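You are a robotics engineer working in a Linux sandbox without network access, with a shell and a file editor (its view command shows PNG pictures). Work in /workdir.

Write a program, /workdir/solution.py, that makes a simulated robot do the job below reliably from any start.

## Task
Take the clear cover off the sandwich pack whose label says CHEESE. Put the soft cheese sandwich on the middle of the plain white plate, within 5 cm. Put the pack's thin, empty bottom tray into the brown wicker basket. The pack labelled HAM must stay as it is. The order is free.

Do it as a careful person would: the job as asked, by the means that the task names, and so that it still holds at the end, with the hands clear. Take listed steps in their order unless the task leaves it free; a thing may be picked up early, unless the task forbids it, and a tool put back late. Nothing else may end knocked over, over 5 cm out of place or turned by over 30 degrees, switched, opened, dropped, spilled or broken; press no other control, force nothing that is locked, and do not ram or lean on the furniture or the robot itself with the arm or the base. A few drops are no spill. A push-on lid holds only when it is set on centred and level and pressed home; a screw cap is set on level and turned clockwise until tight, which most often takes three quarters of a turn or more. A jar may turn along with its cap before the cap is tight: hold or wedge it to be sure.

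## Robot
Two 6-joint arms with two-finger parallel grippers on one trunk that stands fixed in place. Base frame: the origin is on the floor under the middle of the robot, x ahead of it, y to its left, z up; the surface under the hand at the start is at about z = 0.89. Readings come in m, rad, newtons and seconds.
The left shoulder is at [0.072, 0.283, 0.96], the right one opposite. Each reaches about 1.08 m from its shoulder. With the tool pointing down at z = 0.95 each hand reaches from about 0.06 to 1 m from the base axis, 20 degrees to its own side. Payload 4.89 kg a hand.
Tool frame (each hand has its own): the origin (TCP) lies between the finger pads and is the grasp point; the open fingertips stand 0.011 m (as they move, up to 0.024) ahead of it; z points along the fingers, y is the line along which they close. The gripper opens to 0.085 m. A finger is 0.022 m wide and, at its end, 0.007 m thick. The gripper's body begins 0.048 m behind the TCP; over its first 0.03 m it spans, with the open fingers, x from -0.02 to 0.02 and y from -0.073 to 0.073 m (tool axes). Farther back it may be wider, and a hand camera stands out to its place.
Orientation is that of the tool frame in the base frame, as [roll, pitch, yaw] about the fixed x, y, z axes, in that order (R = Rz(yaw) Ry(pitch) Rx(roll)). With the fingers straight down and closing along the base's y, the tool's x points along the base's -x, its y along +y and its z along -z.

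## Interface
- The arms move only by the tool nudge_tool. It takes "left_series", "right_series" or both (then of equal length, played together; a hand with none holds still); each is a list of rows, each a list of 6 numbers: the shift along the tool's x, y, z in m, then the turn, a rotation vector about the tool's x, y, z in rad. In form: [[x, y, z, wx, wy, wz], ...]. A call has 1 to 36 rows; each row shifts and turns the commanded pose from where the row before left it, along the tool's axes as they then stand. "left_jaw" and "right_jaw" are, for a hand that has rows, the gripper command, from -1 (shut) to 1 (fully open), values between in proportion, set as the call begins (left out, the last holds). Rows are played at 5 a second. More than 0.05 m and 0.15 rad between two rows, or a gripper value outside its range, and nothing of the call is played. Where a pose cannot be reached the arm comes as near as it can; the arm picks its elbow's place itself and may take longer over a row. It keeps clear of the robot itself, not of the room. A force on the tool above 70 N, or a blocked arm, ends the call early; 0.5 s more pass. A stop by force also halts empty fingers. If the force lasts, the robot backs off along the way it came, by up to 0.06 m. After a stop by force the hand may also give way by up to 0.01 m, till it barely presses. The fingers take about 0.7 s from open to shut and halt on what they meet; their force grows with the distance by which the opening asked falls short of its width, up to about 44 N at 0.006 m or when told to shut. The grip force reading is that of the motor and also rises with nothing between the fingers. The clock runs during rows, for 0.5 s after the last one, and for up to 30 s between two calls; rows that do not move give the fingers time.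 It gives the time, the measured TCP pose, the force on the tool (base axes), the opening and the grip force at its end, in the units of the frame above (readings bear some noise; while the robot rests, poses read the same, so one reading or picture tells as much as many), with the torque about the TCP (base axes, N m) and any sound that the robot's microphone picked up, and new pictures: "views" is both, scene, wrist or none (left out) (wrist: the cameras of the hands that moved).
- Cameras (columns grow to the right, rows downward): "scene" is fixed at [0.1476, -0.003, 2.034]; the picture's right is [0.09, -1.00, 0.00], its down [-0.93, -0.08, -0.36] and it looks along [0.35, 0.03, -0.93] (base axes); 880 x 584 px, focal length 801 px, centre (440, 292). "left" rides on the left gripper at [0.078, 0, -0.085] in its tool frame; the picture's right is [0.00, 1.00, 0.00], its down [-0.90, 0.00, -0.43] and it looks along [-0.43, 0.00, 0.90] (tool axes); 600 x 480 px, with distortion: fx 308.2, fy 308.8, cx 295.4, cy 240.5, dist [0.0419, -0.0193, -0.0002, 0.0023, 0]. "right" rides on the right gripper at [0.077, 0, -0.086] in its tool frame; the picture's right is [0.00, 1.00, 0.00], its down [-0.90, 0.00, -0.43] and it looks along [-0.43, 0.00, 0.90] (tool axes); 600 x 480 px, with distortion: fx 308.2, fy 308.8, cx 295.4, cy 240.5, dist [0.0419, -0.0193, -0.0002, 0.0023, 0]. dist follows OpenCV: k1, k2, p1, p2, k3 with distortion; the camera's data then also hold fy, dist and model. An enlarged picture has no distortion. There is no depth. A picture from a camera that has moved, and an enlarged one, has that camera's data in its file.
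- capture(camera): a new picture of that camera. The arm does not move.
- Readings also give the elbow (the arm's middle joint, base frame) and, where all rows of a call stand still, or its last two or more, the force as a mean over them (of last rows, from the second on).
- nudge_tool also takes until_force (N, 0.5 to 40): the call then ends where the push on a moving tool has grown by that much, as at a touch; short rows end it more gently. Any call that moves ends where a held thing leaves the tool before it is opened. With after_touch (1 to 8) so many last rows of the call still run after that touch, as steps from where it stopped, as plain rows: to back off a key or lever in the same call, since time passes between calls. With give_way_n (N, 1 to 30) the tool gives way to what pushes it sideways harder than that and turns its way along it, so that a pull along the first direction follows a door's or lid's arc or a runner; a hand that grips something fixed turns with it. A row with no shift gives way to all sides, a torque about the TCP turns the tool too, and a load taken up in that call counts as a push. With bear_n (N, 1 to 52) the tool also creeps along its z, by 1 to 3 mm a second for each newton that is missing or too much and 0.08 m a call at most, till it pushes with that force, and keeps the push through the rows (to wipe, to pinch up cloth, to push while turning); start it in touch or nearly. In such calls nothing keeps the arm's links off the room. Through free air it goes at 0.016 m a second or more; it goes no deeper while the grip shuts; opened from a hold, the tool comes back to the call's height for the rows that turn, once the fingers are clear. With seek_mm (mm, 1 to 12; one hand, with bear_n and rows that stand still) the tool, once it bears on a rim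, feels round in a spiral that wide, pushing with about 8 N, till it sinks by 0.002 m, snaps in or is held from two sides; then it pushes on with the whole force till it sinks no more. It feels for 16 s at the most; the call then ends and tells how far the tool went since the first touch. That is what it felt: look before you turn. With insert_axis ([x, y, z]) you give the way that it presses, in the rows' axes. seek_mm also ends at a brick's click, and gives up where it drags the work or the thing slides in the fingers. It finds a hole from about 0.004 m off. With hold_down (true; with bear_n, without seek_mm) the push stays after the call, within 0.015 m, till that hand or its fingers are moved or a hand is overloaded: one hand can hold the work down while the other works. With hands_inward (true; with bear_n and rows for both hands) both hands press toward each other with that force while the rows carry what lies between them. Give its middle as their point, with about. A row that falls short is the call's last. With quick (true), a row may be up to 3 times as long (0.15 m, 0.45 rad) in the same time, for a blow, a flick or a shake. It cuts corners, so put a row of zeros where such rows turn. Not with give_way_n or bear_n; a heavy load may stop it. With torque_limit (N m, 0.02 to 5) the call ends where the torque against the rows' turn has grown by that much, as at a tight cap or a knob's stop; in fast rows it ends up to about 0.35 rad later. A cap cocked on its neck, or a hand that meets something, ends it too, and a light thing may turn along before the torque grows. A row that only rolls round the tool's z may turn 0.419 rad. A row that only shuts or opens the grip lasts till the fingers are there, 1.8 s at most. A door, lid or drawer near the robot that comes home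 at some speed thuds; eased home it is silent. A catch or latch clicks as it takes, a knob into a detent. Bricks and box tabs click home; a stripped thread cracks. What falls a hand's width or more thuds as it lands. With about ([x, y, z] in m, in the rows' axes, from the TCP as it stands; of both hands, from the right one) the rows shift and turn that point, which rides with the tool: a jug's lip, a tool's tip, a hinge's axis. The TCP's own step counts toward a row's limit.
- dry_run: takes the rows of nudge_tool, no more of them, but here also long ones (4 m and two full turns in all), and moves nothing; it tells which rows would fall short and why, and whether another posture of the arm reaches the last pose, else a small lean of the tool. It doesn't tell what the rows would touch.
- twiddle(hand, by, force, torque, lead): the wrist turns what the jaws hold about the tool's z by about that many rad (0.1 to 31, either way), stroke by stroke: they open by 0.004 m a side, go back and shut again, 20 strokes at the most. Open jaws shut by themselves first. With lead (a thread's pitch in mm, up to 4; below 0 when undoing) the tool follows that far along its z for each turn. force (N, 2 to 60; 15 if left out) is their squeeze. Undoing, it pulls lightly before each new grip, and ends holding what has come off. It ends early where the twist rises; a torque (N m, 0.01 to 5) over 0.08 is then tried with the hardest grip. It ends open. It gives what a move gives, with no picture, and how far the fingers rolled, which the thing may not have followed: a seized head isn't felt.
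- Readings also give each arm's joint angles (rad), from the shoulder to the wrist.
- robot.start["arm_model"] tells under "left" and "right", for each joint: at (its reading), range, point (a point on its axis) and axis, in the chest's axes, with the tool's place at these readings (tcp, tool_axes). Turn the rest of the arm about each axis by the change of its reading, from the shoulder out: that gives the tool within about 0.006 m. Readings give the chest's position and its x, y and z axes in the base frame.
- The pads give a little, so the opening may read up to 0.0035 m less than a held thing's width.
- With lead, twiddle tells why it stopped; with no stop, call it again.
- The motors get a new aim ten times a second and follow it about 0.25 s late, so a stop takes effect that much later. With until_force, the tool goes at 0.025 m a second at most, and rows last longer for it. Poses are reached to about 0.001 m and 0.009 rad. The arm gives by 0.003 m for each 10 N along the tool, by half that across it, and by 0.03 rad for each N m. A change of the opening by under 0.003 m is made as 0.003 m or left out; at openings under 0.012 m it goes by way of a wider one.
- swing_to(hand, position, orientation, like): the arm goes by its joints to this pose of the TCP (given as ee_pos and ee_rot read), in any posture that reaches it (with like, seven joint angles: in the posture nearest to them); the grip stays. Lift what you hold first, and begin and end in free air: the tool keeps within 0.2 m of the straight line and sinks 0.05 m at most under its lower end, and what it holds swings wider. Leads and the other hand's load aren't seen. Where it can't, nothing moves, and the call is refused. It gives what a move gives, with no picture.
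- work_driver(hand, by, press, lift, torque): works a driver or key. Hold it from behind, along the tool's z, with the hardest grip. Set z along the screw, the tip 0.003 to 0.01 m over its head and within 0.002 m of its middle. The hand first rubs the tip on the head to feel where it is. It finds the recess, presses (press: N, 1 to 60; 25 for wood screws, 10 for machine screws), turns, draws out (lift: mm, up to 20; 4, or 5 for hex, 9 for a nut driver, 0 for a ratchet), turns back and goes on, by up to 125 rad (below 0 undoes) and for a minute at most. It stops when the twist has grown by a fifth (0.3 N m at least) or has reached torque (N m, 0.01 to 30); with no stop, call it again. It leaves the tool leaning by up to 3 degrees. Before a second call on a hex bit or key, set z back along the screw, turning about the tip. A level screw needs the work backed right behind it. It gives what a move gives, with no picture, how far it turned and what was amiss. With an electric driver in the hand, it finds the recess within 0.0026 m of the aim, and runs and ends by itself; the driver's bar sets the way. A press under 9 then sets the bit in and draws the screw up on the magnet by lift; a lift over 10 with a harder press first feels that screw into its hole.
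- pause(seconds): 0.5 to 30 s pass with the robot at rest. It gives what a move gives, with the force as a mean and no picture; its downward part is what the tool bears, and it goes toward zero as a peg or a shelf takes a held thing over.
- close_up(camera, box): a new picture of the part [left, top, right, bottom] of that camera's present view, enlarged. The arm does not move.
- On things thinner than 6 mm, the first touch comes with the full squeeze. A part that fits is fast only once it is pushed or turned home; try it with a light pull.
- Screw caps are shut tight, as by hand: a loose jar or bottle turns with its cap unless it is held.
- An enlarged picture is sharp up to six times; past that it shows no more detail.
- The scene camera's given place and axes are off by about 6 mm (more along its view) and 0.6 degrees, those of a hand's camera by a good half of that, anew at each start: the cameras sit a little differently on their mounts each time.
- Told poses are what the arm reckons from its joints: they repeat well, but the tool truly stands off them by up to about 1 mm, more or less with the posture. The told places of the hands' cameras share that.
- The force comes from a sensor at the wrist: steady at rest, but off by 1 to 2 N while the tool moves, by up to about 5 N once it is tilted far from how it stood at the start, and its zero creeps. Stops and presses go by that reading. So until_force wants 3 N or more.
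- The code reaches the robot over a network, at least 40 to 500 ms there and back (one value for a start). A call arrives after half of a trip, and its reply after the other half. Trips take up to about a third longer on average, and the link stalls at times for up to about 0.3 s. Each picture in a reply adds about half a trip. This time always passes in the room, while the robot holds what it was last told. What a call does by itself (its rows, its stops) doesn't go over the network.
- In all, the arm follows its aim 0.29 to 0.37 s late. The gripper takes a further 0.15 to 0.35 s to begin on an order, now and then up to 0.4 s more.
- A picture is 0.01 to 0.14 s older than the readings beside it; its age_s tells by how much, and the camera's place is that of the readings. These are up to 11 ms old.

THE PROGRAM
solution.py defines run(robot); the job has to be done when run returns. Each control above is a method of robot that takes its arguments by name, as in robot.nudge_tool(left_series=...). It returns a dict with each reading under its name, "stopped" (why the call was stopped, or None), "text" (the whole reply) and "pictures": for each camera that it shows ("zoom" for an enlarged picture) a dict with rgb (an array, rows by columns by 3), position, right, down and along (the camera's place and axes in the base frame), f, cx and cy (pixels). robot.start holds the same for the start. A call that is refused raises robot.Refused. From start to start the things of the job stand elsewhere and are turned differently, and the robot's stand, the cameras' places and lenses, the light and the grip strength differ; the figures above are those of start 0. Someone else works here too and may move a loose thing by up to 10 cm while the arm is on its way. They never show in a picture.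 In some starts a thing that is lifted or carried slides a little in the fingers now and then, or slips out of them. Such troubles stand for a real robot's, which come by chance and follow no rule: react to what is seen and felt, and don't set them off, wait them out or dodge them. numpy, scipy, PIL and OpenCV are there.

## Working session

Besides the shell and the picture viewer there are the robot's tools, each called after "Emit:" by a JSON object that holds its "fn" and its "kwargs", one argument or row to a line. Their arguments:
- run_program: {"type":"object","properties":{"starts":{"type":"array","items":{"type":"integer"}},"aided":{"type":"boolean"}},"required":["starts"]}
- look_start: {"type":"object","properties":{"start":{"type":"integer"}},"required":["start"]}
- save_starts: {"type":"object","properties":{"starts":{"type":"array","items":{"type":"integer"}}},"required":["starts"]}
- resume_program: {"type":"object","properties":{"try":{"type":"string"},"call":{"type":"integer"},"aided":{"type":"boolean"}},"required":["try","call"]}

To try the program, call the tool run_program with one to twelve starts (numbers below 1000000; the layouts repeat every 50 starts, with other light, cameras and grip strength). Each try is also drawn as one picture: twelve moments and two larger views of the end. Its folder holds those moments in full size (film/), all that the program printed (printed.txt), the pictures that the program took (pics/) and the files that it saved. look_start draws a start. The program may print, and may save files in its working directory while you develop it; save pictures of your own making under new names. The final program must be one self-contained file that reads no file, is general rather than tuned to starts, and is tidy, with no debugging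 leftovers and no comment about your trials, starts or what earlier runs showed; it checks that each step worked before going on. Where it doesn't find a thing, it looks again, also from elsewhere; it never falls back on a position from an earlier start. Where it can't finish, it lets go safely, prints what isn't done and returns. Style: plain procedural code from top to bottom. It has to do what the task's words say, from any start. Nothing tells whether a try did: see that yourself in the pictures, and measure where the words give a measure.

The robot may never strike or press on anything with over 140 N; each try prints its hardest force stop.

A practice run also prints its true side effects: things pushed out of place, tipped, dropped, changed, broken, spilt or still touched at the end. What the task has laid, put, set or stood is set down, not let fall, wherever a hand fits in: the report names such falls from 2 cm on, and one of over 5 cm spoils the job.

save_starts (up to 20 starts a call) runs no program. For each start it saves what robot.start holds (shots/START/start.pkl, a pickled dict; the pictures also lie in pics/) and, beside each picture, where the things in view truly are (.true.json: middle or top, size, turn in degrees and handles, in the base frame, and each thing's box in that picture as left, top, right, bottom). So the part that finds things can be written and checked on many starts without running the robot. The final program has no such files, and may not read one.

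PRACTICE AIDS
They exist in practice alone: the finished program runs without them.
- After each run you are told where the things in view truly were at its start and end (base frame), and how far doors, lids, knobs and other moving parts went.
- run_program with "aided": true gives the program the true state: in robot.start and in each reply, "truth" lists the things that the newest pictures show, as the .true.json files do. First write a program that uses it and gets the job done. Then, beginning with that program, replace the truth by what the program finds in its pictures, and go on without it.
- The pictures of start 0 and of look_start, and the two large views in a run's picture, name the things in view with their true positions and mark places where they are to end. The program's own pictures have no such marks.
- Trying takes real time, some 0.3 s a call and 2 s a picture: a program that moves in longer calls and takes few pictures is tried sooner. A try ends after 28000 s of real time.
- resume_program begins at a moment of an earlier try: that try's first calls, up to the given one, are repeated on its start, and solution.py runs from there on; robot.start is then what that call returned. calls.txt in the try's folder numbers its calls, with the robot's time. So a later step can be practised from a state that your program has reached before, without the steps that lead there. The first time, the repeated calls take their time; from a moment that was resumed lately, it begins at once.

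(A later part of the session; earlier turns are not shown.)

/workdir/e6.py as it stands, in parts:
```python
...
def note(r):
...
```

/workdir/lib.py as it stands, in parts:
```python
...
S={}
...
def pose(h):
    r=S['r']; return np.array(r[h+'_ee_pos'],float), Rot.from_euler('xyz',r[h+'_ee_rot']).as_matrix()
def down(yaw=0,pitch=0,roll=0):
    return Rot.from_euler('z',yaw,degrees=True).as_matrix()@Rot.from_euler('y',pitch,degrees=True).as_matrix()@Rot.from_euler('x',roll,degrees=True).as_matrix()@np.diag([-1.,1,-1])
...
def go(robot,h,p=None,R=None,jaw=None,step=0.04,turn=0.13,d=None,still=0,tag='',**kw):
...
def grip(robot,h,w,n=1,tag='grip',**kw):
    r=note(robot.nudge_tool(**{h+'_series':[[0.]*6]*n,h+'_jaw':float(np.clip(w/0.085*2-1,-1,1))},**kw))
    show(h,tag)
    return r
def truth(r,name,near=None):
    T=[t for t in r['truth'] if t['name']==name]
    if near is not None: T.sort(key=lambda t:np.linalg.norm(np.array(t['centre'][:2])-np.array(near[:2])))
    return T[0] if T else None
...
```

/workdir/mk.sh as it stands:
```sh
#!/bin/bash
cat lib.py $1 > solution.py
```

```bash
cd /workdir; cat > e9.py <<'E'
h='right'
def rel(r):
    t=truth(r,'sandwich pack',r['right_ee_pos']); p=pose(h)[0]
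    print(r['clock'],np.round(p,3),np.round((t['centre']-p)*1000),t['tilt'],r['right_finger_gap'],r['right_grasp_force'],r['right_wrist_force'][2],(r['stopped'] or '')[:60],[l for l in r['text'].split('\n') if l.startswith('heard')])
def run(robot):
    note(robot.start)
    c=np.array(truth(S['r'],'sandwich pack')['centre'])
    go(robot,h,[c[0],c[1],1.05],down(),tag=None,views='wrist')
    rel(go(robot,h,[c[0],c[1],0.952],down(),step=0.02,tag=None,still=1))
    rel(grip(robot,h,0,tag=None))
    rel(go(robot,h,[c[0],c[1],1.08],down(),tag=None))
    for i in range(2):
        r=go(robot,h,[[0.56,-0.42,1.08],[0.45,-0.12,1.08]][i%2],down([-40,15][i%2]),step=0.03,tag=None); rel(r)
E
./mk.sh e9.py
```

```text
(no output)
```

Emit:
{"fn": "run_program", "kwargs": {
  "starts": [18,7],
  "aided": true
}}

```text
start 18: the program ran to its end; ended at 16 s after 6 calls; force stops 0; side effects: pack/cap is still touched; picture: runs/021_start18/film.png
truly, at the start (base frame, m): sandwich pack middle [0.67, -0.1, 0.894], turned -90.0 degrees; cheese sandwich middle [0.669, -0.1, 0.915]; side plate middle [0.737, 0.156, 0.9], turned 153.0 degrees; wicker basket middle [0.943, -0.362, 0.939], turned 125.0 degrees
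truly, at the end (base frame, m): sandwich pack middle [0.449, -0.12, 1.022], turned -75.0 degrees; cheese sandwich middle [0.449, -0.12, 1.043]; side plate middle [0.737, 0.156, 0.9], turned 153.0 degrees; wicker basket middle [0.943, -0.362, 0.939], turned 125.0 degrees; sandwich pack cover middle [0.446, -0.121, 1.067], turned -75.0 degrees
truly, parts that move: microwave door turns from 0 (shut) to 98 (open) degrees: 0 at the start, 0 to 0 on the way, 0 at the end
5.5 [ 0.67  -0.1    0.953] [ -0.   1. -59.] 0 0.0851 0.0 0.1  []
7.7 [ 0.67  -0.1    0.953] [ -0.   0. -59.] 0 0.066 19.8 2.0  []
9.5 [ 0.67 -0.1   1.08] [ -0.   0. -58.] 0 0.066 19.8 -1.0  []
13.1 [ 0.56 -0.42  1.08] [ -0.   0. -58.] 1 0.066 19.9 -1.1  []
16.3 [ 0.45 -0.12  1.08] [ -1.  -0. -58.] 0 0.066 19.6 -0.7  []

start 7: the program ran to its end; ended at 14 s after 6 calls; force stops 0; side effects: pack/cap is still touched; picture: runs/021_start7/film.png
truly, at the start (base frame, m): sandwich pack middle [0.57, -0.1, 0.894], turned -90.0 degrees; cheese sandwich middle [0.569, -0.1, 0.915]; side plate middle [0.65, 0.072, 0.9], turned 83.0 degrees; wicker basket middle [0.66, -0.319, 0.939], turned 48.0 degrees; sandwich pack cover middle [0.566, -0.1, 0.939], turned -90.0 degrees; sandwich pack cover middle [0.706, 0.485, 0.939], turned -96.0 degrees
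truly, at the end (base frame, m): sandwich pack middle [0.45, -0.119, 1.023], turned -75.0 degrees; cheese sandwich middle [0.45, -0.119, 1.044]; side plate middle [0.65, 0.072, 0.9], turned 83.0 degrees; wicker basket middle [0.66, -0.319, 0.939], turned 48.0 degrees; sandwich pack cover middle [0.446, -0.12, 1.068], turned -75.0 degrees; sandwich pack cover middle [0.706, 0.485, 0.939], turned -96.0 degrees
truly, parts that move: microwave door turns from 0 (shut) to 98 (open) degrees: 0 at the start, 0 to 0 on the way, 0 at the end
4.2 [ 0.57  -0.1    0.952] [ -0.  -0. -58.] 0 0.0852 0.0 -0.3  []
6.3 [ 0.57  -0.1    0.953] [ -0.   0. -59.] 0 0.066 35.7 -0.1  []
7.8 [ 0.569 -0.1    1.08 ] [  0.  -0. -58.] 0 0.066 35.7 -1.4  []
10.7 [ 0.561 -0.42   1.08 ] [ -0.  -0. -58.] 0 0.066 35.3 -1.2  []
13.6 [ 0.45  -0.12   1.081] [  1.  -0. -58.] 0 0.066 36.1 -1.4  []
```

```bash
cd /workdir; cat > e8.py <<'E'
h='right'
def tray(): return truth(S['r'],'sandwich pack',[0.45,-0.25])
def trial(robot,x,W,z,step,n):
    grip(robot,h,0.085,tag=None)
    p,R=pose(h); go(robot,h,[p[0],p[1],1.05],tag=None,views='both')
    t=tray(); g=np.array(t['centre']); yaw=t['yaw']%180-90
    go(robot,h,[g[0],g[1],0.97],down(yaw),tag=None)
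    go(robot,h,[g[0],g[1],z+0.003],down(yaw),step=0.02,tag=None,still=1)
    go(robot,h,[g[0],g[1],z],down(yaw),tag=None,still=1)
    r=grip(robot,h,W,tag=None)
    print('\nW',W,'step',step,'f',r['right_grasp_force'],end=': ')
    go(robot,h,[g[0],g[1],z+0.05],down(yaw),tag=None,step=step)
    for i in range(n):
        r=go(robot,h,[[x,-0.42,z+0.05],[x,-0.2,z+0.05]][i%2],down([-75,-50][i%2]),step=step,tag=None)
        t=tray(); print(round((pose(h)[0][2]-t['centre'][2])*1000),end=' ')
        if r['stopped'] or r['right_grasp_force']<3: print('LOST',end=''); return
    p,R=pose(h); go(robot,h,[p[0],p[1],0.909],step=0.01,tag=None)
def run(robot):
    note(robot.start); x=pose(h)[0][0]+0.045
    for k in range(3):
        for step in (0.03,0.008):
            trial(robot,x,0,0.907,step,12)
E
./mk.sh e8.py
```

```text
(no output)
```

Emit:
{"fn": "resume_program", "kwargs": {
  "try": "runs/010_start0",
  "call": 48,
  "aided": true
}}

```text
start 0: the program ran to its end; ended at 491 s after 120 calls; force stops 0; side effects: pack is still touched; picture: runs/022_start0/film.png
truly, at the start (base frame, m): sandwich pack middle [0.57, -0.05, 0.894], turned -90.0 degrees; cheese sandwich middle [0.569, -0.051, 0.915]; side plate middle [0.449, 0.275, 0.9], turned 121.0 degrees; wicker basket middle [0.713, -0.303, 0.939], turned -23.0 degrees; sandwich pack cover middle [0.566, -0.05, 0.939], turned -90.0 degrees; sandwich pack cover middle [0.706, 0.535, 0.939], turned -96.0 degrees; ham sandwich middle [0.71, 0.535, 0.916]
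truly, at the end (base frame, m): sandwich pack middle [0.42, -0.2, 0.896], turned -141.0 degrees; cheese sandwich middle [0.445, 0.274, 0.918]; side plate middle [0.449, 0.275, 0.9], turned 121.0 degrees; wicker basket middle [0.713, -0.303, 0.939], turned -23.0 degrees; sandwich pack cover middle [0.574, -0.05, 0.93], turned -90.0 degrees; sandwich pack cover middle [0.706, 0.535, 0.939], turned -96.0 degrees; ham sandwich middle [0.71, 0.535, 0.916]; sandwich pack middle [0.71, 0.535, 0.894], turned -96.0 degrees
truly, parts that move: top drawer slides from 0 (shut) to 380 (open) mm: 0 at the start, 0 to 0 on the way, 0 at the end; microwave door turns from 0 (shut) to 98 (open) degrees: 0 at the start, 0 to 0 on the way, 0 at the end

W 0 step 0.03 f 43.6: 13 12 13 13 13 13 12 13 12 12 12 12 
W 0 step 0.008 f 43.2: 13 13 13 13 13 12 13 13 13 13 13 13 
W 0 step 0.03 f 43.5: 13 13 13 13 13 13 13 12 12 13 12 12 
W 0 step 0.008 f 43.5: 13 13 12 12 13 13 13 12 13 13 12 13 
W 0 step 0.03 f 43.9: 13 13 13 13 13 13 13 13 13 13 13 13 
W 0 step 0.008 f 43.5: 13 13 12 13 13 13 13 13 13 13 13 13
```

Emit:
{"fn": "resume_program", "kwargs": {
  "try": "runs/010_start6",
  "call": 48,
  "aided": true
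}}

```text
start 6: the program ran to its end; ended at 316 s after 83 calls; force stops 0; side effects: none; picture: runs/023_start6/film.png
truly, at the start (base frame, m): sandwich pack middle [0.67, -0.15, 0.894], turned -90.0 degrees; cheese sandwich middle [0.669, -0.15, 0.915]; side plate middle [0.836, 0.131, 0.9], turned 93.0 degrees; wicker basket middle [0.743, -0.501, 0.939], turned -92.0 degrees
truly, at the end (base frame, m): sandwich pack middle [0.522, -0.327, 0.894], turned -154.0 degrees; cheese sandwich middle [0.835, 0.13, 0.918]; side plate middle [0.836, 0.131, 0.9], turned 93.0 degrees; wicker basket middle [0.743, -0.501, 0.939], turned -92.0 degrees; sandwich pack cover middle [0.674, -0.15, 0.93], turned -90.0 degrees

W 0 step 0.03 f 23.8: 14 14 14 14 14 14 13 14 13 14 13 14 
W 0 step 0.008 f 9.2: 62 62 62 62 62 62 62 62 66 62 62 62 
W 0 step 0.03 f 23.6: 18 17 63 LOST
W 0 step 0.008 f 24.0: 13 12 63 LOST
W 0 step 0.03 f 24.0: 13 19 18 19 63 LOST
W 0 step 0.008 f 23.0: 13 16 16 64 LOST
```

Emit:
{"fn": "resume_program", "kwargs": {
  "try": "runs/010_start18",
  "call": 48,
  "aided": true
}}

```text
start 18: the program ran to its end; ended at 391 s after 94 calls; force stops 0; side effects: none; picture: runs/024_start18/film.png
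truly, at the start (base frame, m): sandwich pack middle [0.67, -0.1, 0.894], turned -90.0 degrees; cheese sandwich middle [0.669, -0.1, 0.915]; side plate middle [0.737, 0.156, 0.9], turned 153.0 degrees; wicker basket middle [0.943, -0.362, 0.939], turned 125.0 degrees
truly, at the end (base frame, m): sandwich pack middle [0.517, -0.331, 0.894], turned -153.0 degrees; cheese sandwich middle [0.737, 0.155, 0.918]; side plate middle [0.737, 0.156, 0.9], turned 153.0 degrees; wicker basket middle [0.943, -0.362, 0.939], turned 125.0 degrees; sandwich pack cover middle [0.676, -0.1, 0.93], turned -90.0 degrees; fork middle [0.627, -0.741, 0.907], turned -37.0 degrees

W 0 step 0.03 f 19.8: 15 15 15 15 15 15 15 15 15 62 LOST
W 0 step 0.008 f 19.8: 13 12 17 16 16 17 63 LOST
W 0 step 0.03 f 20.6: 12 13 12 13 12 12 16 16 16 64 LOST
W 0 step 0.008 f 19.7: 12 12 12 13 12 16 62 LOST
W 0 step 0.03 f 19.9: 13 13 12 13 15 15 15 15 15 15 15 64 LOST
W 0 step 0.008 f 19.9: 13 12 18 18 18 63 LOST
```

```bash
cd /workdir; cat > e10.py <<'E'
def trial(robot,h,name,x,W,z,n,ys,yaws):
    get=lambda: truth(S['r'],name,[0.45,-0.25])
    p,R=pose(h); go(robot,h,[p[0],p[1],1.06],tag=None,views='both',jaw=0.085)
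    t=get(); g=np.array(t['centre']); yaw=t['yaw']%180-90
    go(robot,h,[g[0],g[1],1.05],down(yaw),tag=None)
    go(robot,h,[g[0],g[1],z+0.003],down(yaw),step=0.02,tag=None,still=1)
    go(robot,h,[g[0],g[1],z],down(yaw),tag=None,still=1)
    r=grip(robot,h,W,tag=None)
    print('\n',name,'W',W,'f',r['right_grasp_force'],end=': ')
    go(robot,h,[g[0],g[1],z+0.05],down(yaw),tag=None)
    for i in range(n):
        r=go(robot,h,[x,ys[i%2],z+0.05],down(yaws[i%2]),step=0.02,tag=None)
        t=get(); print(round((pose(h)[0][2]-t['centre'][2])*1000),end=' ')
        if r['stopped'] or r['right_grasp_force']<3: print('LOST',end=''); return
def run(robot):
    note(robot.start); x=pose('right')[0][0]
    if x<0.4: trial(robot,'right','sandwich pack',x+0.045,0.0675,0.907,50,[-0.42,-0.2],[-75,-50])
    else: trial(robot,'right','sandwich pack cover',0.67,0,0.943,50,[-0.2,-0.0],[0,15])
E
./mk.sh e10.py
```

```text
(no output)
```

Emit:
{"fn": "resume_program", "kwargs": {
  "try": "runs/010_start0",
  "call": 48,
  "aided": true
}}

```text
start 0: the program ran to its end; ended at 263 s after 56 calls; force stops 0; side effects: pack is still touched; picture: runs/025_start0/film.png
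truly, at the start (base frame, m): sandwich pack middle [0.57, -0.05, 0.894], turned -90.0 degrees; cheese sandwich middle [0.569, -0.051, 0.915]; side plate middle [0.449, 0.275, 0.9], turned 121.0 degrees; wicker basket middle [0.713, -0.303, 0.939], turned -23.0 degrees; sandwich pack cover middle [0.566, -0.05, 0.939], turned -90.0 degrees; sandwich pack cover middle [0.706, 0.535, 0.939], turned -96.0 degrees; ham sandwich middle [0.71, 0.535, 0.916]
truly, at the end (base frame, m): sandwich pack middle [0.421, -0.201, 0.945], turned -140.0 degrees; cheese sandwich middle [0.445, 0.274, 0.918]; side plate middle [0.449, 0.275, 0.9], turned 121.0 degrees; wicker basket middle [0.713, -0.303, 0.939], turned -23.0 degrees; sandwich pack cover middle [0.574, -0.05, 0.93], turned -90.0 degrees; sandwich pack cover middle [0.706, 0.535, 0.939], turned -96.0 degrees; ham sandwich middle [0.71, 0.535, 0.916]; sandwich pack middle [0.71, 0.535, 0.894], turned -96.0 degrees
truly, parts that move: microwave door turns from 0 (shut) to 98 (open) degrees: 0 at the start, 0 to 0 on the way, 0 at the end

 sandwich pack W 0.0675 f 17.6: 13 13 13 14 13 13 13 13 13 13 14 13 13 14 13 13 13 13 13 13 13 13 13 13 13 13 14 13 13 13 13 14 13 13 13 13 13 13 13 13 13 13 13 13 13 13 13 13 12 13
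```

Emit:
{"fn": "resume_program", "kwargs": {
  "try": "runs/010_start6",
  "call": 48,
  "aided": true
}}

```text
start 6: the program ran to its end; ended at 111 s after 9 calls; force stops 0; side effects: none; picture: runs/026_start6/film.png
truly, at the start (base frame, m): sandwich pack middle [0.67, -0.15, 0.894], turned -90.0 degrees; cheese sandwich middle [0.669, -0.15, 0.915]; side plate middle [0.836, 0.131, 0.9], turned 93.0 degrees; wicker basket middle [0.743, -0.501, 0.939], turned -92.0 degrees
truly, at the end (base frame, m): sandwich pack middle [0.476, -0.12, 0.894], turned -75.0 degrees; cheese sandwich middle [0.835, 0.13, 0.918]; side plate middle [0.836, 0.131, 0.9], turned 93.0 degrees; wicker basket middle [0.743, -0.501, 0.939], turned -92.0 degrees; sandwich pack cover middle [0.671, -0.149, 0.93], turned -90.0 degrees

 sandwich pack cover W 0 f 23.6: 13 14 62 LOST
```

```bash
cd /workdir; cat > data.py <<'E'
import pickle,cv2,numpy as np,glob
def load(run):
    log,pics,edge=pickle.load(open(run+'/data.pkl','rb'))
    for p in pics: p['rgb']=cv2.imdecode(p['rgb'],1); p['edge']=edge; p['run']=run
    return pics
def grid(ims,cols,w,out='pics/a.png',h=None):
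    h=h or int(w*0.8); rows=(len(ims)+cols-1)//cols
    S=np.zeros((rows*h,cols*w,3),np.uint8)
    for i,a in enumerate(ims):
        if a.ndim==2: a=np.dstack([a]*3)
        s=min(w/a.shape[1],h/a.shape[0]); a=cv2.resize(np.clip(a,0,255).astype(np.uint8),None,fx=s,fy=s,interpolation=cv2.INTER_AREA)[:h,:w]
        S[i//cols*h:i//cols*h+a.shape[0],i%cols*w:i%cols*w+a.shape[1]]=a
    cv2.imwrite(out,S[...,::-1])
E
python3 -c "
from data import *
ims=[]
for s in (0,6,7):
    P=load(f'runs/010_start{s}')
    ims+=[p['rgb'] for p in P if p['tag'] in ('tray','traylow','trayover','traydone') and p['cam']!='scene']
grid(ims,4,420)
"
```

```text
(no output)
```

View /workdir/pics/a.png

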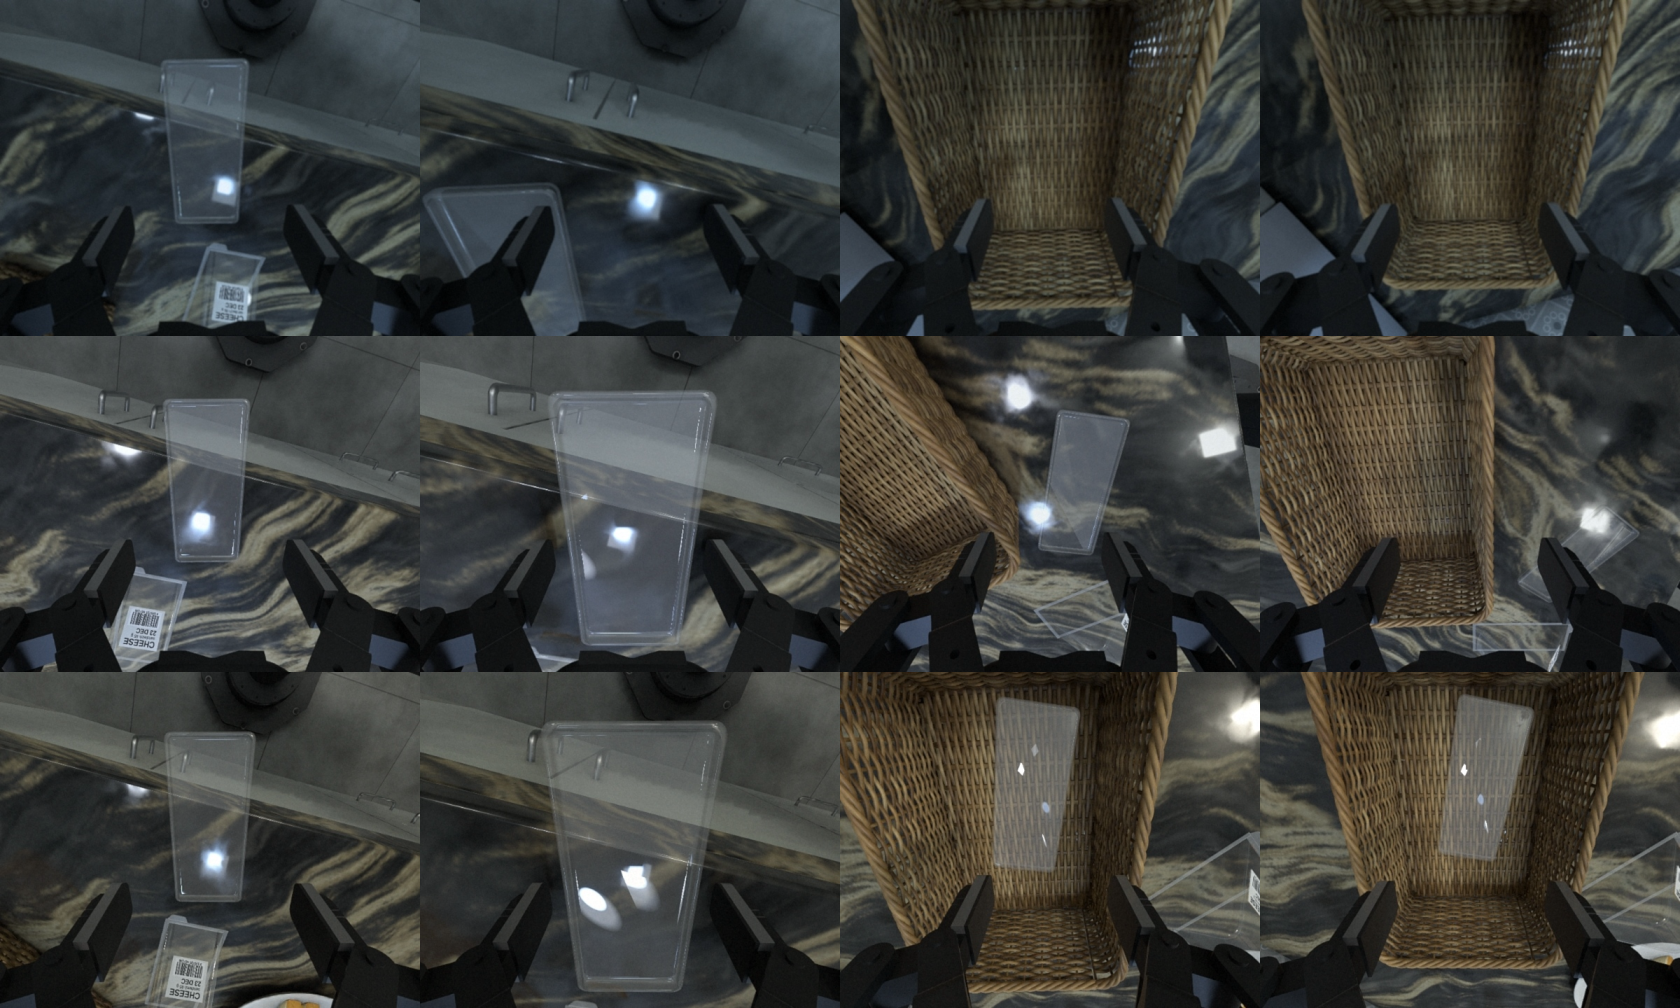

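```bash
cd /workdir; ls; cat lib.py; cat e6.py; cat mk.sh
```

```text
data.py
e1.py
e10.py
e2.py
e3.py
e4.py
e5.py
e6.py
e7.py
e8.py
e9.py
kin.py
lib.py
mk.sh
pics
runs
sheet.py
shots
showlog.py
solution.py
start0
truth.py
vis.py
import numpy as np, cv2, pickle
from scipy.spatial.transform import Rotation as Rot
S={}
def note(r):
    S['r']=r
    return r
def pose(h):
    r=S['r']; return np.array(r[h+'_ee_pos'],float), Rot.from_euler('xyz',r[h+'_ee_rot']).as_matrix()
def down(yaw=0,pitch=0,roll=0):
    return Rot.from_euler('z',yaw,degrees=True).as_matrix()@Rot.from_euler('y',pitch,degrees=True).as_matrix()@Rot.from_euler('x',roll,degrees=True).as_matrix()@np.diag([-1.,1,-1])
def rows_to(p0,R0,p1,R1,step=0.04,turn=0.13):
    rv=Rot.from_matrix(R0.T@R1).as_rotvec()
    n=max(1,int(np.ceil(max(np.linalg.norm(p1-p0)/step,np.linalg.norm(rv)/turn))))
    rows=[];R=R0
    for i in range(n):
        rows.append([float(v) for v in np.r_[R.T@(p1-p0)/n,rv/n]])
        R=R@Rot.from_rotvec(rv/n).as_matrix()
    return rows
def show(h,tag=''):
    r=S['r']
    if tag is None: return
    extra=[l for l in r['text'].split('\n') if not l.startswith(('left','right','chest','clock'))]
    print(tag,r['clock'],h[0],r[h+'_ee_pos'],'F',r.get(h+'_mean force',r[h+'_wrist_force']),'M',r[h+'_moment'],'gap',r[h+'_finger_gap'],r[h+'_grasp_force'],r['stopped'] or '',extra or '')
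def go(robot,h,p=None,R=None,jaw=None,step=0.04,turn=0.13,d=None,still=0,tag='',**kw):
    p0,R0=pose(h)
    p=p0 if p is None else np.array(p,float)
    if d is not None: p=p+np.array(d)
    R=R0 if R is None else R
    rows=rows_to(p0,R0,p,R,step,turn)+[[0.]*6]*still
    while rows:
        a={h+'_series':rows[:36]}; rows=rows[36:]
        if jaw is not None: a[h+'_jaw']=float(np.clip(jaw/0.085*2-1,-1,1))
        k=dict(kw)
        if rows: k.pop('views',None)
        r=note(robot.nudge_tool(**a,**k))
        if r['stopped']: break
    show(h,tag)
    return r
def grip(robot,h,w,n=1,tag='grip',**kw):
    r=note(robot.nudge_tool(**{h+'_series':[[0.]*6]*n,h+'_jaw':float(np.clip(w/0.085*2-1,-1,1))},**kw))
    show(h,tag)
    return r
def truth(r,name,near=None):
    T=[t for t in r['truth'] if t['name']==name]
    if near is not None: T.sort(key=lambda t:np.linalg.norm(np.array(t['centre'][:2])-np.array(near[:2])))
    return T[0] if T else None
def tr(r,names=('sandwich pack','cheese sandwich','sandwich pack cover')):
    for t in r['truth']:
        if t['name'] in names and t['centre'][1]<0.47: print('   ',t['name'],t['centre'],t.get('yaw'),t.get('tilt'),t.get('foot_top_z',t.get('top_z')))
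def eul(R): return [float(v) for v in Rot.from_matrix(R).as_euler('xyz')]
def level(yaw,pitch=0): return down(yaw+180,90-pitch)
import json,warnings
warnings.simplefilter('ignore')
K={}
def note(r):
    if 'clock' not in r: r=dict(S['r'],**r)
    S['r']=r
    for t in r.get('truth',[]):
        n=t['name']
        if n in('sandwich pack','sandwich pack cover') and t['centre'][1]>0.4 and t['centre'][0]>0.69 and t.get('yaw')==-96: continue
        if n in ('side plate','wicker basket','ham sandwich') and n in K and np.linalg.norm(np.subtract(t['centre'],K[n]['centre']))>0.003:
            print('MOVED',n,r['clock'],K[n]['centre'],K[n].get('yaw'),t['centre'],t.get('yaw'),r['left_ee_pos'],r['right_ee_pos'])
        K[n]=t
    S.setdefault('log',[]).append(dict(clock=r['clock'],K=dict(K),L=r['left_ee_pos'],R=r['right_ee_pos'],gl=r['left_finger_gap'],gr=r['right_finger_gap'],fl=r['left_grasp_force'],fr=r['right_grasp_force'],stop=r['stopped'],heard=[l for l in r['text'].split('\n') if l.startswith('heard')]))
    for c,p in r.get('pictures',{}).items():
        S.setdefault('pics',[]).append(dict(p,cam=c,K=dict(K),tag=S.get('tag'),gap=r.get(c+'_finger_gap'),rgb=cv2.imencode('.jpg',p['rgb'],[1,97])[1]))
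    return r
def C(n): return np.array(K[n]['centre'])
def wrap(a,c=0): return (a-c+90)%180-90+c
def dirv(a): return np.array([np.cos(np.radians(a)),np.sin(np.radians(a)),0])
def lean(h,p,yaw):
    b=np.array([0.06,0.42 if h=='left' else -0.42,0.96]); d=np.array(p)-b; a=np.degrees(np.arctan2(d[1],d[0]))
    for t in range(0,40,2):
        R=down(a,-t)@down(a).T@down(yaw); w=d-0.242*R[:,2]
        rr=np.sqrt(w[0]**2+w[1]**2-0.127**2)-0.1*np.cos(np.radians(t)); zz=w[2]-0.1*np.sin(np.radians(t))
        if np.hypot(rr,zz)<0.80: break
    return R
def mv(robot,h,xy,z,yaw,look=None,**kw):
    p=[xy[0],xy[1],z]; S['tag']=look
    if look: kw['views']='wrist'
    return go(robot,h,p,lean(h,p,yaw),tag=None,**kw)
def job(robot):
    note(robot.start)
    P='sandwich pack'
    c=C(P); edge=c[0]-0.23; phi=15; u=dirv(phi); h='right'; S['edge']=edge
    mv(robot,'left',[0.42,0.35],1.22,0,'survey')
    mv(robot,h,[edge+0.11,c[1]],1.15,0,'edge')
    note(robot.capture(camera='scene'))
    for i in range(3):
        c=C(P); yaw=wrap(K[P]['yaw']+90)
        mv(robot,h,c,1.04,yaw,'pack')
        if np.linalg.norm(C(P)-c)<0.003: break
        print('MOVED pack',S['r']['clock'],c,C(P),K[P]['yaw'])
    home=c
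    mv(robot,h,c,0.952,yaw,'packlow',step=0.02,still=1)
    if np.linalg.norm(C(P)-c)>0.003: print('MOVED pack late',c,C(P))
    grip(robot,h,0,1,tag=None)
    mv(robot,h,c,0.964,yaw)
    end=np.array([edge-0.042,-0.14,0.89]); m=end+u*0.081
    mv(robot,h,m,0.964,phi,'carried',step=0.02)
    mv(robot,h,m,0.952,phi,step=0.005)
    grip(robot,h,0.085,tag=None)
    mv(robot,h,m,1.04,phi,'atedge')
    if np.linalg.norm(C(P)[:2]-m[:2])>0.004:
        print('OFF at edge',m,C(P),K[P]); 
        if np.linalg.norm(C(P)[:2]-m[:2])>0.006: return
    mv(robot,h,m,1.15,phi)
    note(robot.swing_to(hand=h,position=[0.45,-0.1,1.15],orientation=eul(level(phi)),like=[0.56,-0.24,0,2.13,0.32,-1.87,0]))
    t=end-u*0.03
    go(robot,h,[t[0],t[1],1.05],level(phi),tag=None)
    go(robot,h,[t[0],t[1],0.886],level(phi),step=0.03,tag=None)
    t2=end+u*0.008
    go(robot,h,[t2[0],t2[1],0.886],level(phi),step=0.01,still=1,tag=None)
    mv(robot,'left',m,1.05,phi,'cover')
    mv(robot,'left',m,0.952,phi,step=0.02,still=1)
    grip(robot,'left',0,tag=None)
    grip(robot,h,0.066,tag=None)
    r=go(robot,'left',d=[0,0,0.008],step=0.004,tag=None)
    if 'pop' not in r['text']: print('NO POP')
    grip(robot,h,0.085,tag=None)
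    mv(robot,'left',m,1.025,phi,'coveroff',step=0.02)
    go(robot,h,[t[0],t[1],0.886],level(phi),step=0.02,tag=None)
    home=np.array([edge+0.24,c[1],0])
    mv(robot,'left',home,1.025,0)
    mv(robot,'left',home,0.955,0,'coverheld',step=0.03)
    mv(robot,'left',home,0.943,0,step=0.005)
    grip(robot,'left',0.085,tag=None)
    mv(robot,'left',home,1.06,0,'coverdown')
    pl=C('side plate')
    mv(robot,'left',pl,1.10,0,'plate')
    mv(robot,'left',m,1.08,phi)
    mv(robot,'left',m,1.02,phi,'sandwich')
    s=C('cheese sandwich')
    mv(robot,'left',s,0.934,phi,step=0.02,still=1)
    r=grip(robot,'left',0.044,3,tag='sw')
    mv(robot,'left',s,0.96,phi,'swheld',step=0.01)
    pl=C('side plate')
    mid=np.array([edge+0.07,max(pl[1]-0.12,0),0])
    mv(robot,'left',mid,0.96,phi,step=0.03)
    mv(robot,'left',pl,0.96,0,'swplate',step=0.03)
    mv(robot,'left',C('side plate'),0.932,0,step=0.005)
    grip(robot,'left',0.075,tag=None)
    mv(robot,'left',C('side plate'),1.06,0,'swdone')
    mv(robot,'left',[0.42,0.38],1.2,0)
    go(robot,h,[t[0],t[1],1.05],level(phi),tag=None)
    go(robot,h,[0.45,-0.1,1.15],level(phi),tag=None)
    note(robot.swing_to(hand=h,position=[0.45,-0.15,1.15],orientation=eul(down(0)),like=[0.4,0,0,1.5,1.5,1.57,0.4]))
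    b=C('wicker basket'); by=wrap(K['wicker basket']['yaw'])
    mv(robot,h,b,1.15,0,'basket')
    c=C(P); yaw=wrap(K[P]['yaw']+90)
    mv(robot,h,c,1.1,yaw)
    mv(robot,h,c,1.0,yaw,'tray')
    c=C(P)
    mv(robot,h,c,0.908,yaw,'traylow',step=0.02,still=1)
    grip(robot,h,0.066,tag='tray')
    mv(robot,h,c,1.03,yaw,'trayheld',step=0.03)
    b=C('wicker basket'); by=wrap(K['wicker basket']['yaw'])
    mv(robot,h,b,1.03,by,'trayover',step=0.03)
    b=C('wicker basket'); by=wrap(K['wicker basket']['yaw'])
    mv(robot,h,b,0.94,by,step=0.02)
    r=mv(robot,h,b,0.905,by,step=0.004,until_force=3); show(h,'down')
    grip(robot,h,0.08,tag=None)
    mv(robot,h,b,1.05,by,'traydone',step=0.02)
    mv(robot,h,[0.42,-0.3],1.2,0)
    note(robot.capture(camera='scene'))
def run(robot):
    try: job(robot)
    finally: pickle.dump((S['log'],S['pics'],S['edge']),open('data.pkl','wb'))
#!/bin/bash
cat lib.py $1 > solution.py
```

```bash
cd /workdir; cat vis.py data.py sheet.py truth.py; cat kin.py; ls runs; ls shots/0 shots/0/pics; cat shots/0/pics/000_right.true.json | head -80
```

```text
import numpy as np, cv2, pickle, json
from PIL import Image
def loadpic(path):
    d=json.load(open(path[:-4]+'.json')); d={k:(np.array(v) if isinstance(v,list) else v) for k,v in d.items()}
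    d['rgb']=np.array(Image.open(path).convert('RGB')); return d
def project(p,P):
    P=np.asarray(P,float)-p['position']
    z=P@p['along']; x=P@p['right']/z; y=P@p['down']/z
    if 'dist' in p:
        k1,k2,p1,p2,k3=p['dist']; r=np.minimum(x*x+y*y,2.5); g=1+k1*r+k2*r*r+k3*r**3
        x,y=x*g+2*p1*x*y+p2*(r+2*x*x), y*g+p1*(r+2*y*y)+2*p2*x*y
    return np.stack([p['cx']+p['f']*x,p['cy']+p.get('fy',p['f'])*y],-1)
def ortho(p,z,x0=0,x1=1.15,y0=-0.8,y1=0.8,res=0.002):
    X,Y=np.meshgrid(np.arange(x1,x0,-res),np.arange(y1,y0,-res),indexing='ij')
    uv=project(p,np.stack([X,Y,np.full_like(X,z)],-1)).astype(np.float32)
    return cv2.remap(p['rgb'],uv[...,0],uv[...,1],cv2.INTER_LINEAR)
import pickle,cv2,numpy as np,glob
def load(run):
    log,pics,edge=pickle.load(open(run+'/data.pkl','rb'))
    for p in pics: p['rgb']=cv2.imdecode(p['rgb'],1); p['edge']=edge; p['run']=run
    return pics
def grid(ims,cols,w,out='pics/a.png',h=None):
    h=h or int(w*0.8); rows=(len(ims)+cols-1)//cols
    S=np.zeros((rows*h,cols*w,3),np.uint8)
    for i,a in enumerate(ims):
        if a.ndim==2: a=np.dstack([a]*3)
        s=min(w/a.shape[1],h/a.shape[0]); a=cv2.resize(np.clip(a,0,255).astype(np.uint8),None,fx=s,fy=s,interpolation=cv2.INTER_AREA)[:h,:w]
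        S[i//cols*h:i//cols*h+a.shape[0],i%cols*w:i%cols*w+a.shape[1]]=a
    cv2.imwrite(out,S[...,::-1])
import sys,glob
from PIL import Image,ImageDraw
def sheet(files,out,cols=3,w=600,h=480):
    rows=(len(files)+cols-1)//cols
    im=Image.new('RGB',(cols*w,rows*h))
    for i,f in enumerate(files):
        a=Image.open(f).convert('RGB'); s=min(w/a.width,h/a.height); a=a.resize((int(a.width*s),int(a.height*s)),Image.LANCZOS)
        ImageDraw.Draw(a).text((3,3),f.split('/')[1][-10:]+' '+f.split('/')[-1],fill=(255,255,0))
        im.paste(a,(w*(i%cols),h*(i//cols)))
    im.save(out)
if __name__=='__main__':
    cols=int(sys.argv[1]); w=int(sys.argv[2])
    sheet(sys.argv[3:],'pics/a.png',cols,w,int(w*0.8))
import json,pickle,numpy as np
def things(s):
    out=[]
    for c in ['scene','left','right']:
        for t in json.load(open(f'shots/{s}/pics/000_{c}.true.json'))['things']:
            if not any(o['name']==t['name'] and o['centre']==t['centre'] for o in out): out.append(t)
    return out
if __name__=='__main__':
  for s in range(40):
    d=pickle.load(open(f'shots/{s}/start.pkl','rb'))
    p=d['pictures']['scene']
    print(s,'cam',p['position'],p['along'],p['f'],'L',d['left_ee_pos'],'R',d['right_ee_pos'])
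    for t in sorted(things(s),key=lambda t:t['name']):
        print('    ',t['name'],t['centre'],t.get('size'),t.get('yaw'),t.get('foot_top_z',t.get('top_z')))
import numpy as np, pickle
from scipy.spatial.transform import Rotation as Rot
from scipy.optimize import least_squares
M=pickle.load(open('shots/0/start.pkl','rb'))['arm_model']
def fk(h,q):
    m=M[h]; R=np.eye(3); t=np.zeros(3); pts=[]
    for i in range(7):
        p=np.array(m['point'][i]); pts.append(R@p+t+[0,0,0.96])
        Ri=Rot.from_rotvec(np.array(m['axis'][i])*(q[i]-m['at'][i])).as_matrix()
        t=t+R@(p-Ri@p); R=R@Ri
    return R@m['tcp']+t+[0,0,0.96], R@np.array(m['tool_axes']).T, np.array(pts)
def ik(h,p,R,n=40):
    rg=np.array(M[h]['range']); idx=[0,1,3,4,5,6]; out=[]
    def full(x): q=np.zeros(7); q[idx]=x; return q
    def f(x):
        a,B,_=fk(h,full(x)); return np.r_[a-p,0.3*Rot.from_matrix(B.T@R).as_rotvec()]
    rs=np.random.RandomState(0)
    for k in range(n):
        s=least_squares(f,rs.uniform(rg[idx,0],rg[idx,1]),bounds=(rg[idx,0],rg[idx,1]),max_nfev=60)
        if s.cost<1e-8 and not any(np.abs(o-full(s.x)).max()<0.01 for o in out): out.append(full(s.x))
    return out
def down(yaw=0,pitch=0,roll=0):
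    return Rot.from_euler('z',yaw,degrees=True).as_matrix()@Rot.from_euler('y',pitch,degrees=True).as_matrix()@Rot.from_euler('x',roll,degrees=True).as_matrix()@np.diag([-1.,1,-1])
if __name__=='__main__':
    np.set_printoptions(precision=2,suppress=True,linewidth=200)
    for p,yaw in [((0.32,-0.1,0.887),20),((0.32,-0.1,0.887),0),((0.42,-0.1,0.887),10),((0.45,-0.1,1.15),15)]:
      for name,R in (('cam up',down(yaw+180,90)),('cam down',down(yaw,-90))):
        print(p,yaw,name,R[:,0],R[:,2])
        for q in ik('right',np.array(p),R,25):
            if abs(q[0])<2: print('  ',q,'elbow',fk('right',q)[2][3],'w1',fk('right',q)[2][4],'w2',fk('right',q)[2][5])
002_start1
004_start4
005_start4
006_start4
007_start12
008_start12
009_start0
009_start13
009_start18
009_start3
009_start6
009_start7
010_start0
010_start18
010_start6
010_start7
011_start6
012_start7
013_start6
014_start7
015_start18
016_start7
017_start18
018_start18
019_start7
020_start18
020_start6
020_start7
021_start18
021_start7
022_start0
023_start6
024_start18
025_start0
026_start6
shots/0:
pics
start.pkl

shots/0/pics:
000_left.json
000_left.png
000_left.true.json
000_right.json
000_right.png
000_right.true.json
000_scene.json
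000_scene.png
000_scene.true.json
{"time_s": 0.0, "things": [{"name": "sandwich pack", "centre": [0.57, -0.05, 0.894], "size": [0.07, 0.162, 0.009], "yaw": -90.0, "tilt": 0, "foot_top_z": [0.89, 0.899], "box": [314, 217, 356, 297]}, {"name": "cheese sandwich", "centre": [0.569, -0.051, 0.915], "corners": [[0.633, -0.074, 0.9], [0.632, -0.027, 0.899], [0.506, -0.026, 0.899], [0.506, -0.074, 0.899]], "top_z": 0.956, "box": [318, 225, 353, 291]}, {"name": "side plate", "centre": [0.449, 0.275, 0.9], "size": [0.2, 0.197, 0.02], "yaw": 121.0, "tilt": 0, "foot_top_z": [0.89, 0.91], "box": [478, 129, 602, 251]}, {"name": "wicker basket", "centre": [0.713, -0.303, 0.939], "size": [0.27, 0.188, 0.098], "yaw": -23.0, "tilt": 0, "foot_top_z": [0.89, 0.987], "box": [146, 262, 264, 415]}, {"name": "sandwich pack cover", "centre": [0.566, -0.05, 0.939], "size": [0.076, 0.176, 0.08], "yaw": -90.0, "tilt": 0, "foot_top_z": [0.899, 0.979], "box": [312, 213, 358, 299]}, {"name": "sandwich pack cover", "centre": [0.706, 0.535, 0.939], "size": [0.076, 0.176, 0.08], "yaw": -96.0, "tilt": 0, "foot_top_z": [0.899, 0.979], "box": [589, 332, 602, 352]}, {"name": "ham sandwich", "centre": [0.71, 0.535, 0.916], "corners": [[0.775, 0.552, 0.9], [0.649, 0.566, 0.899], [0.644, 0.517, 0.899], [0.769, 0.504, 0.899]], "top_z": 0.955}]}
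```

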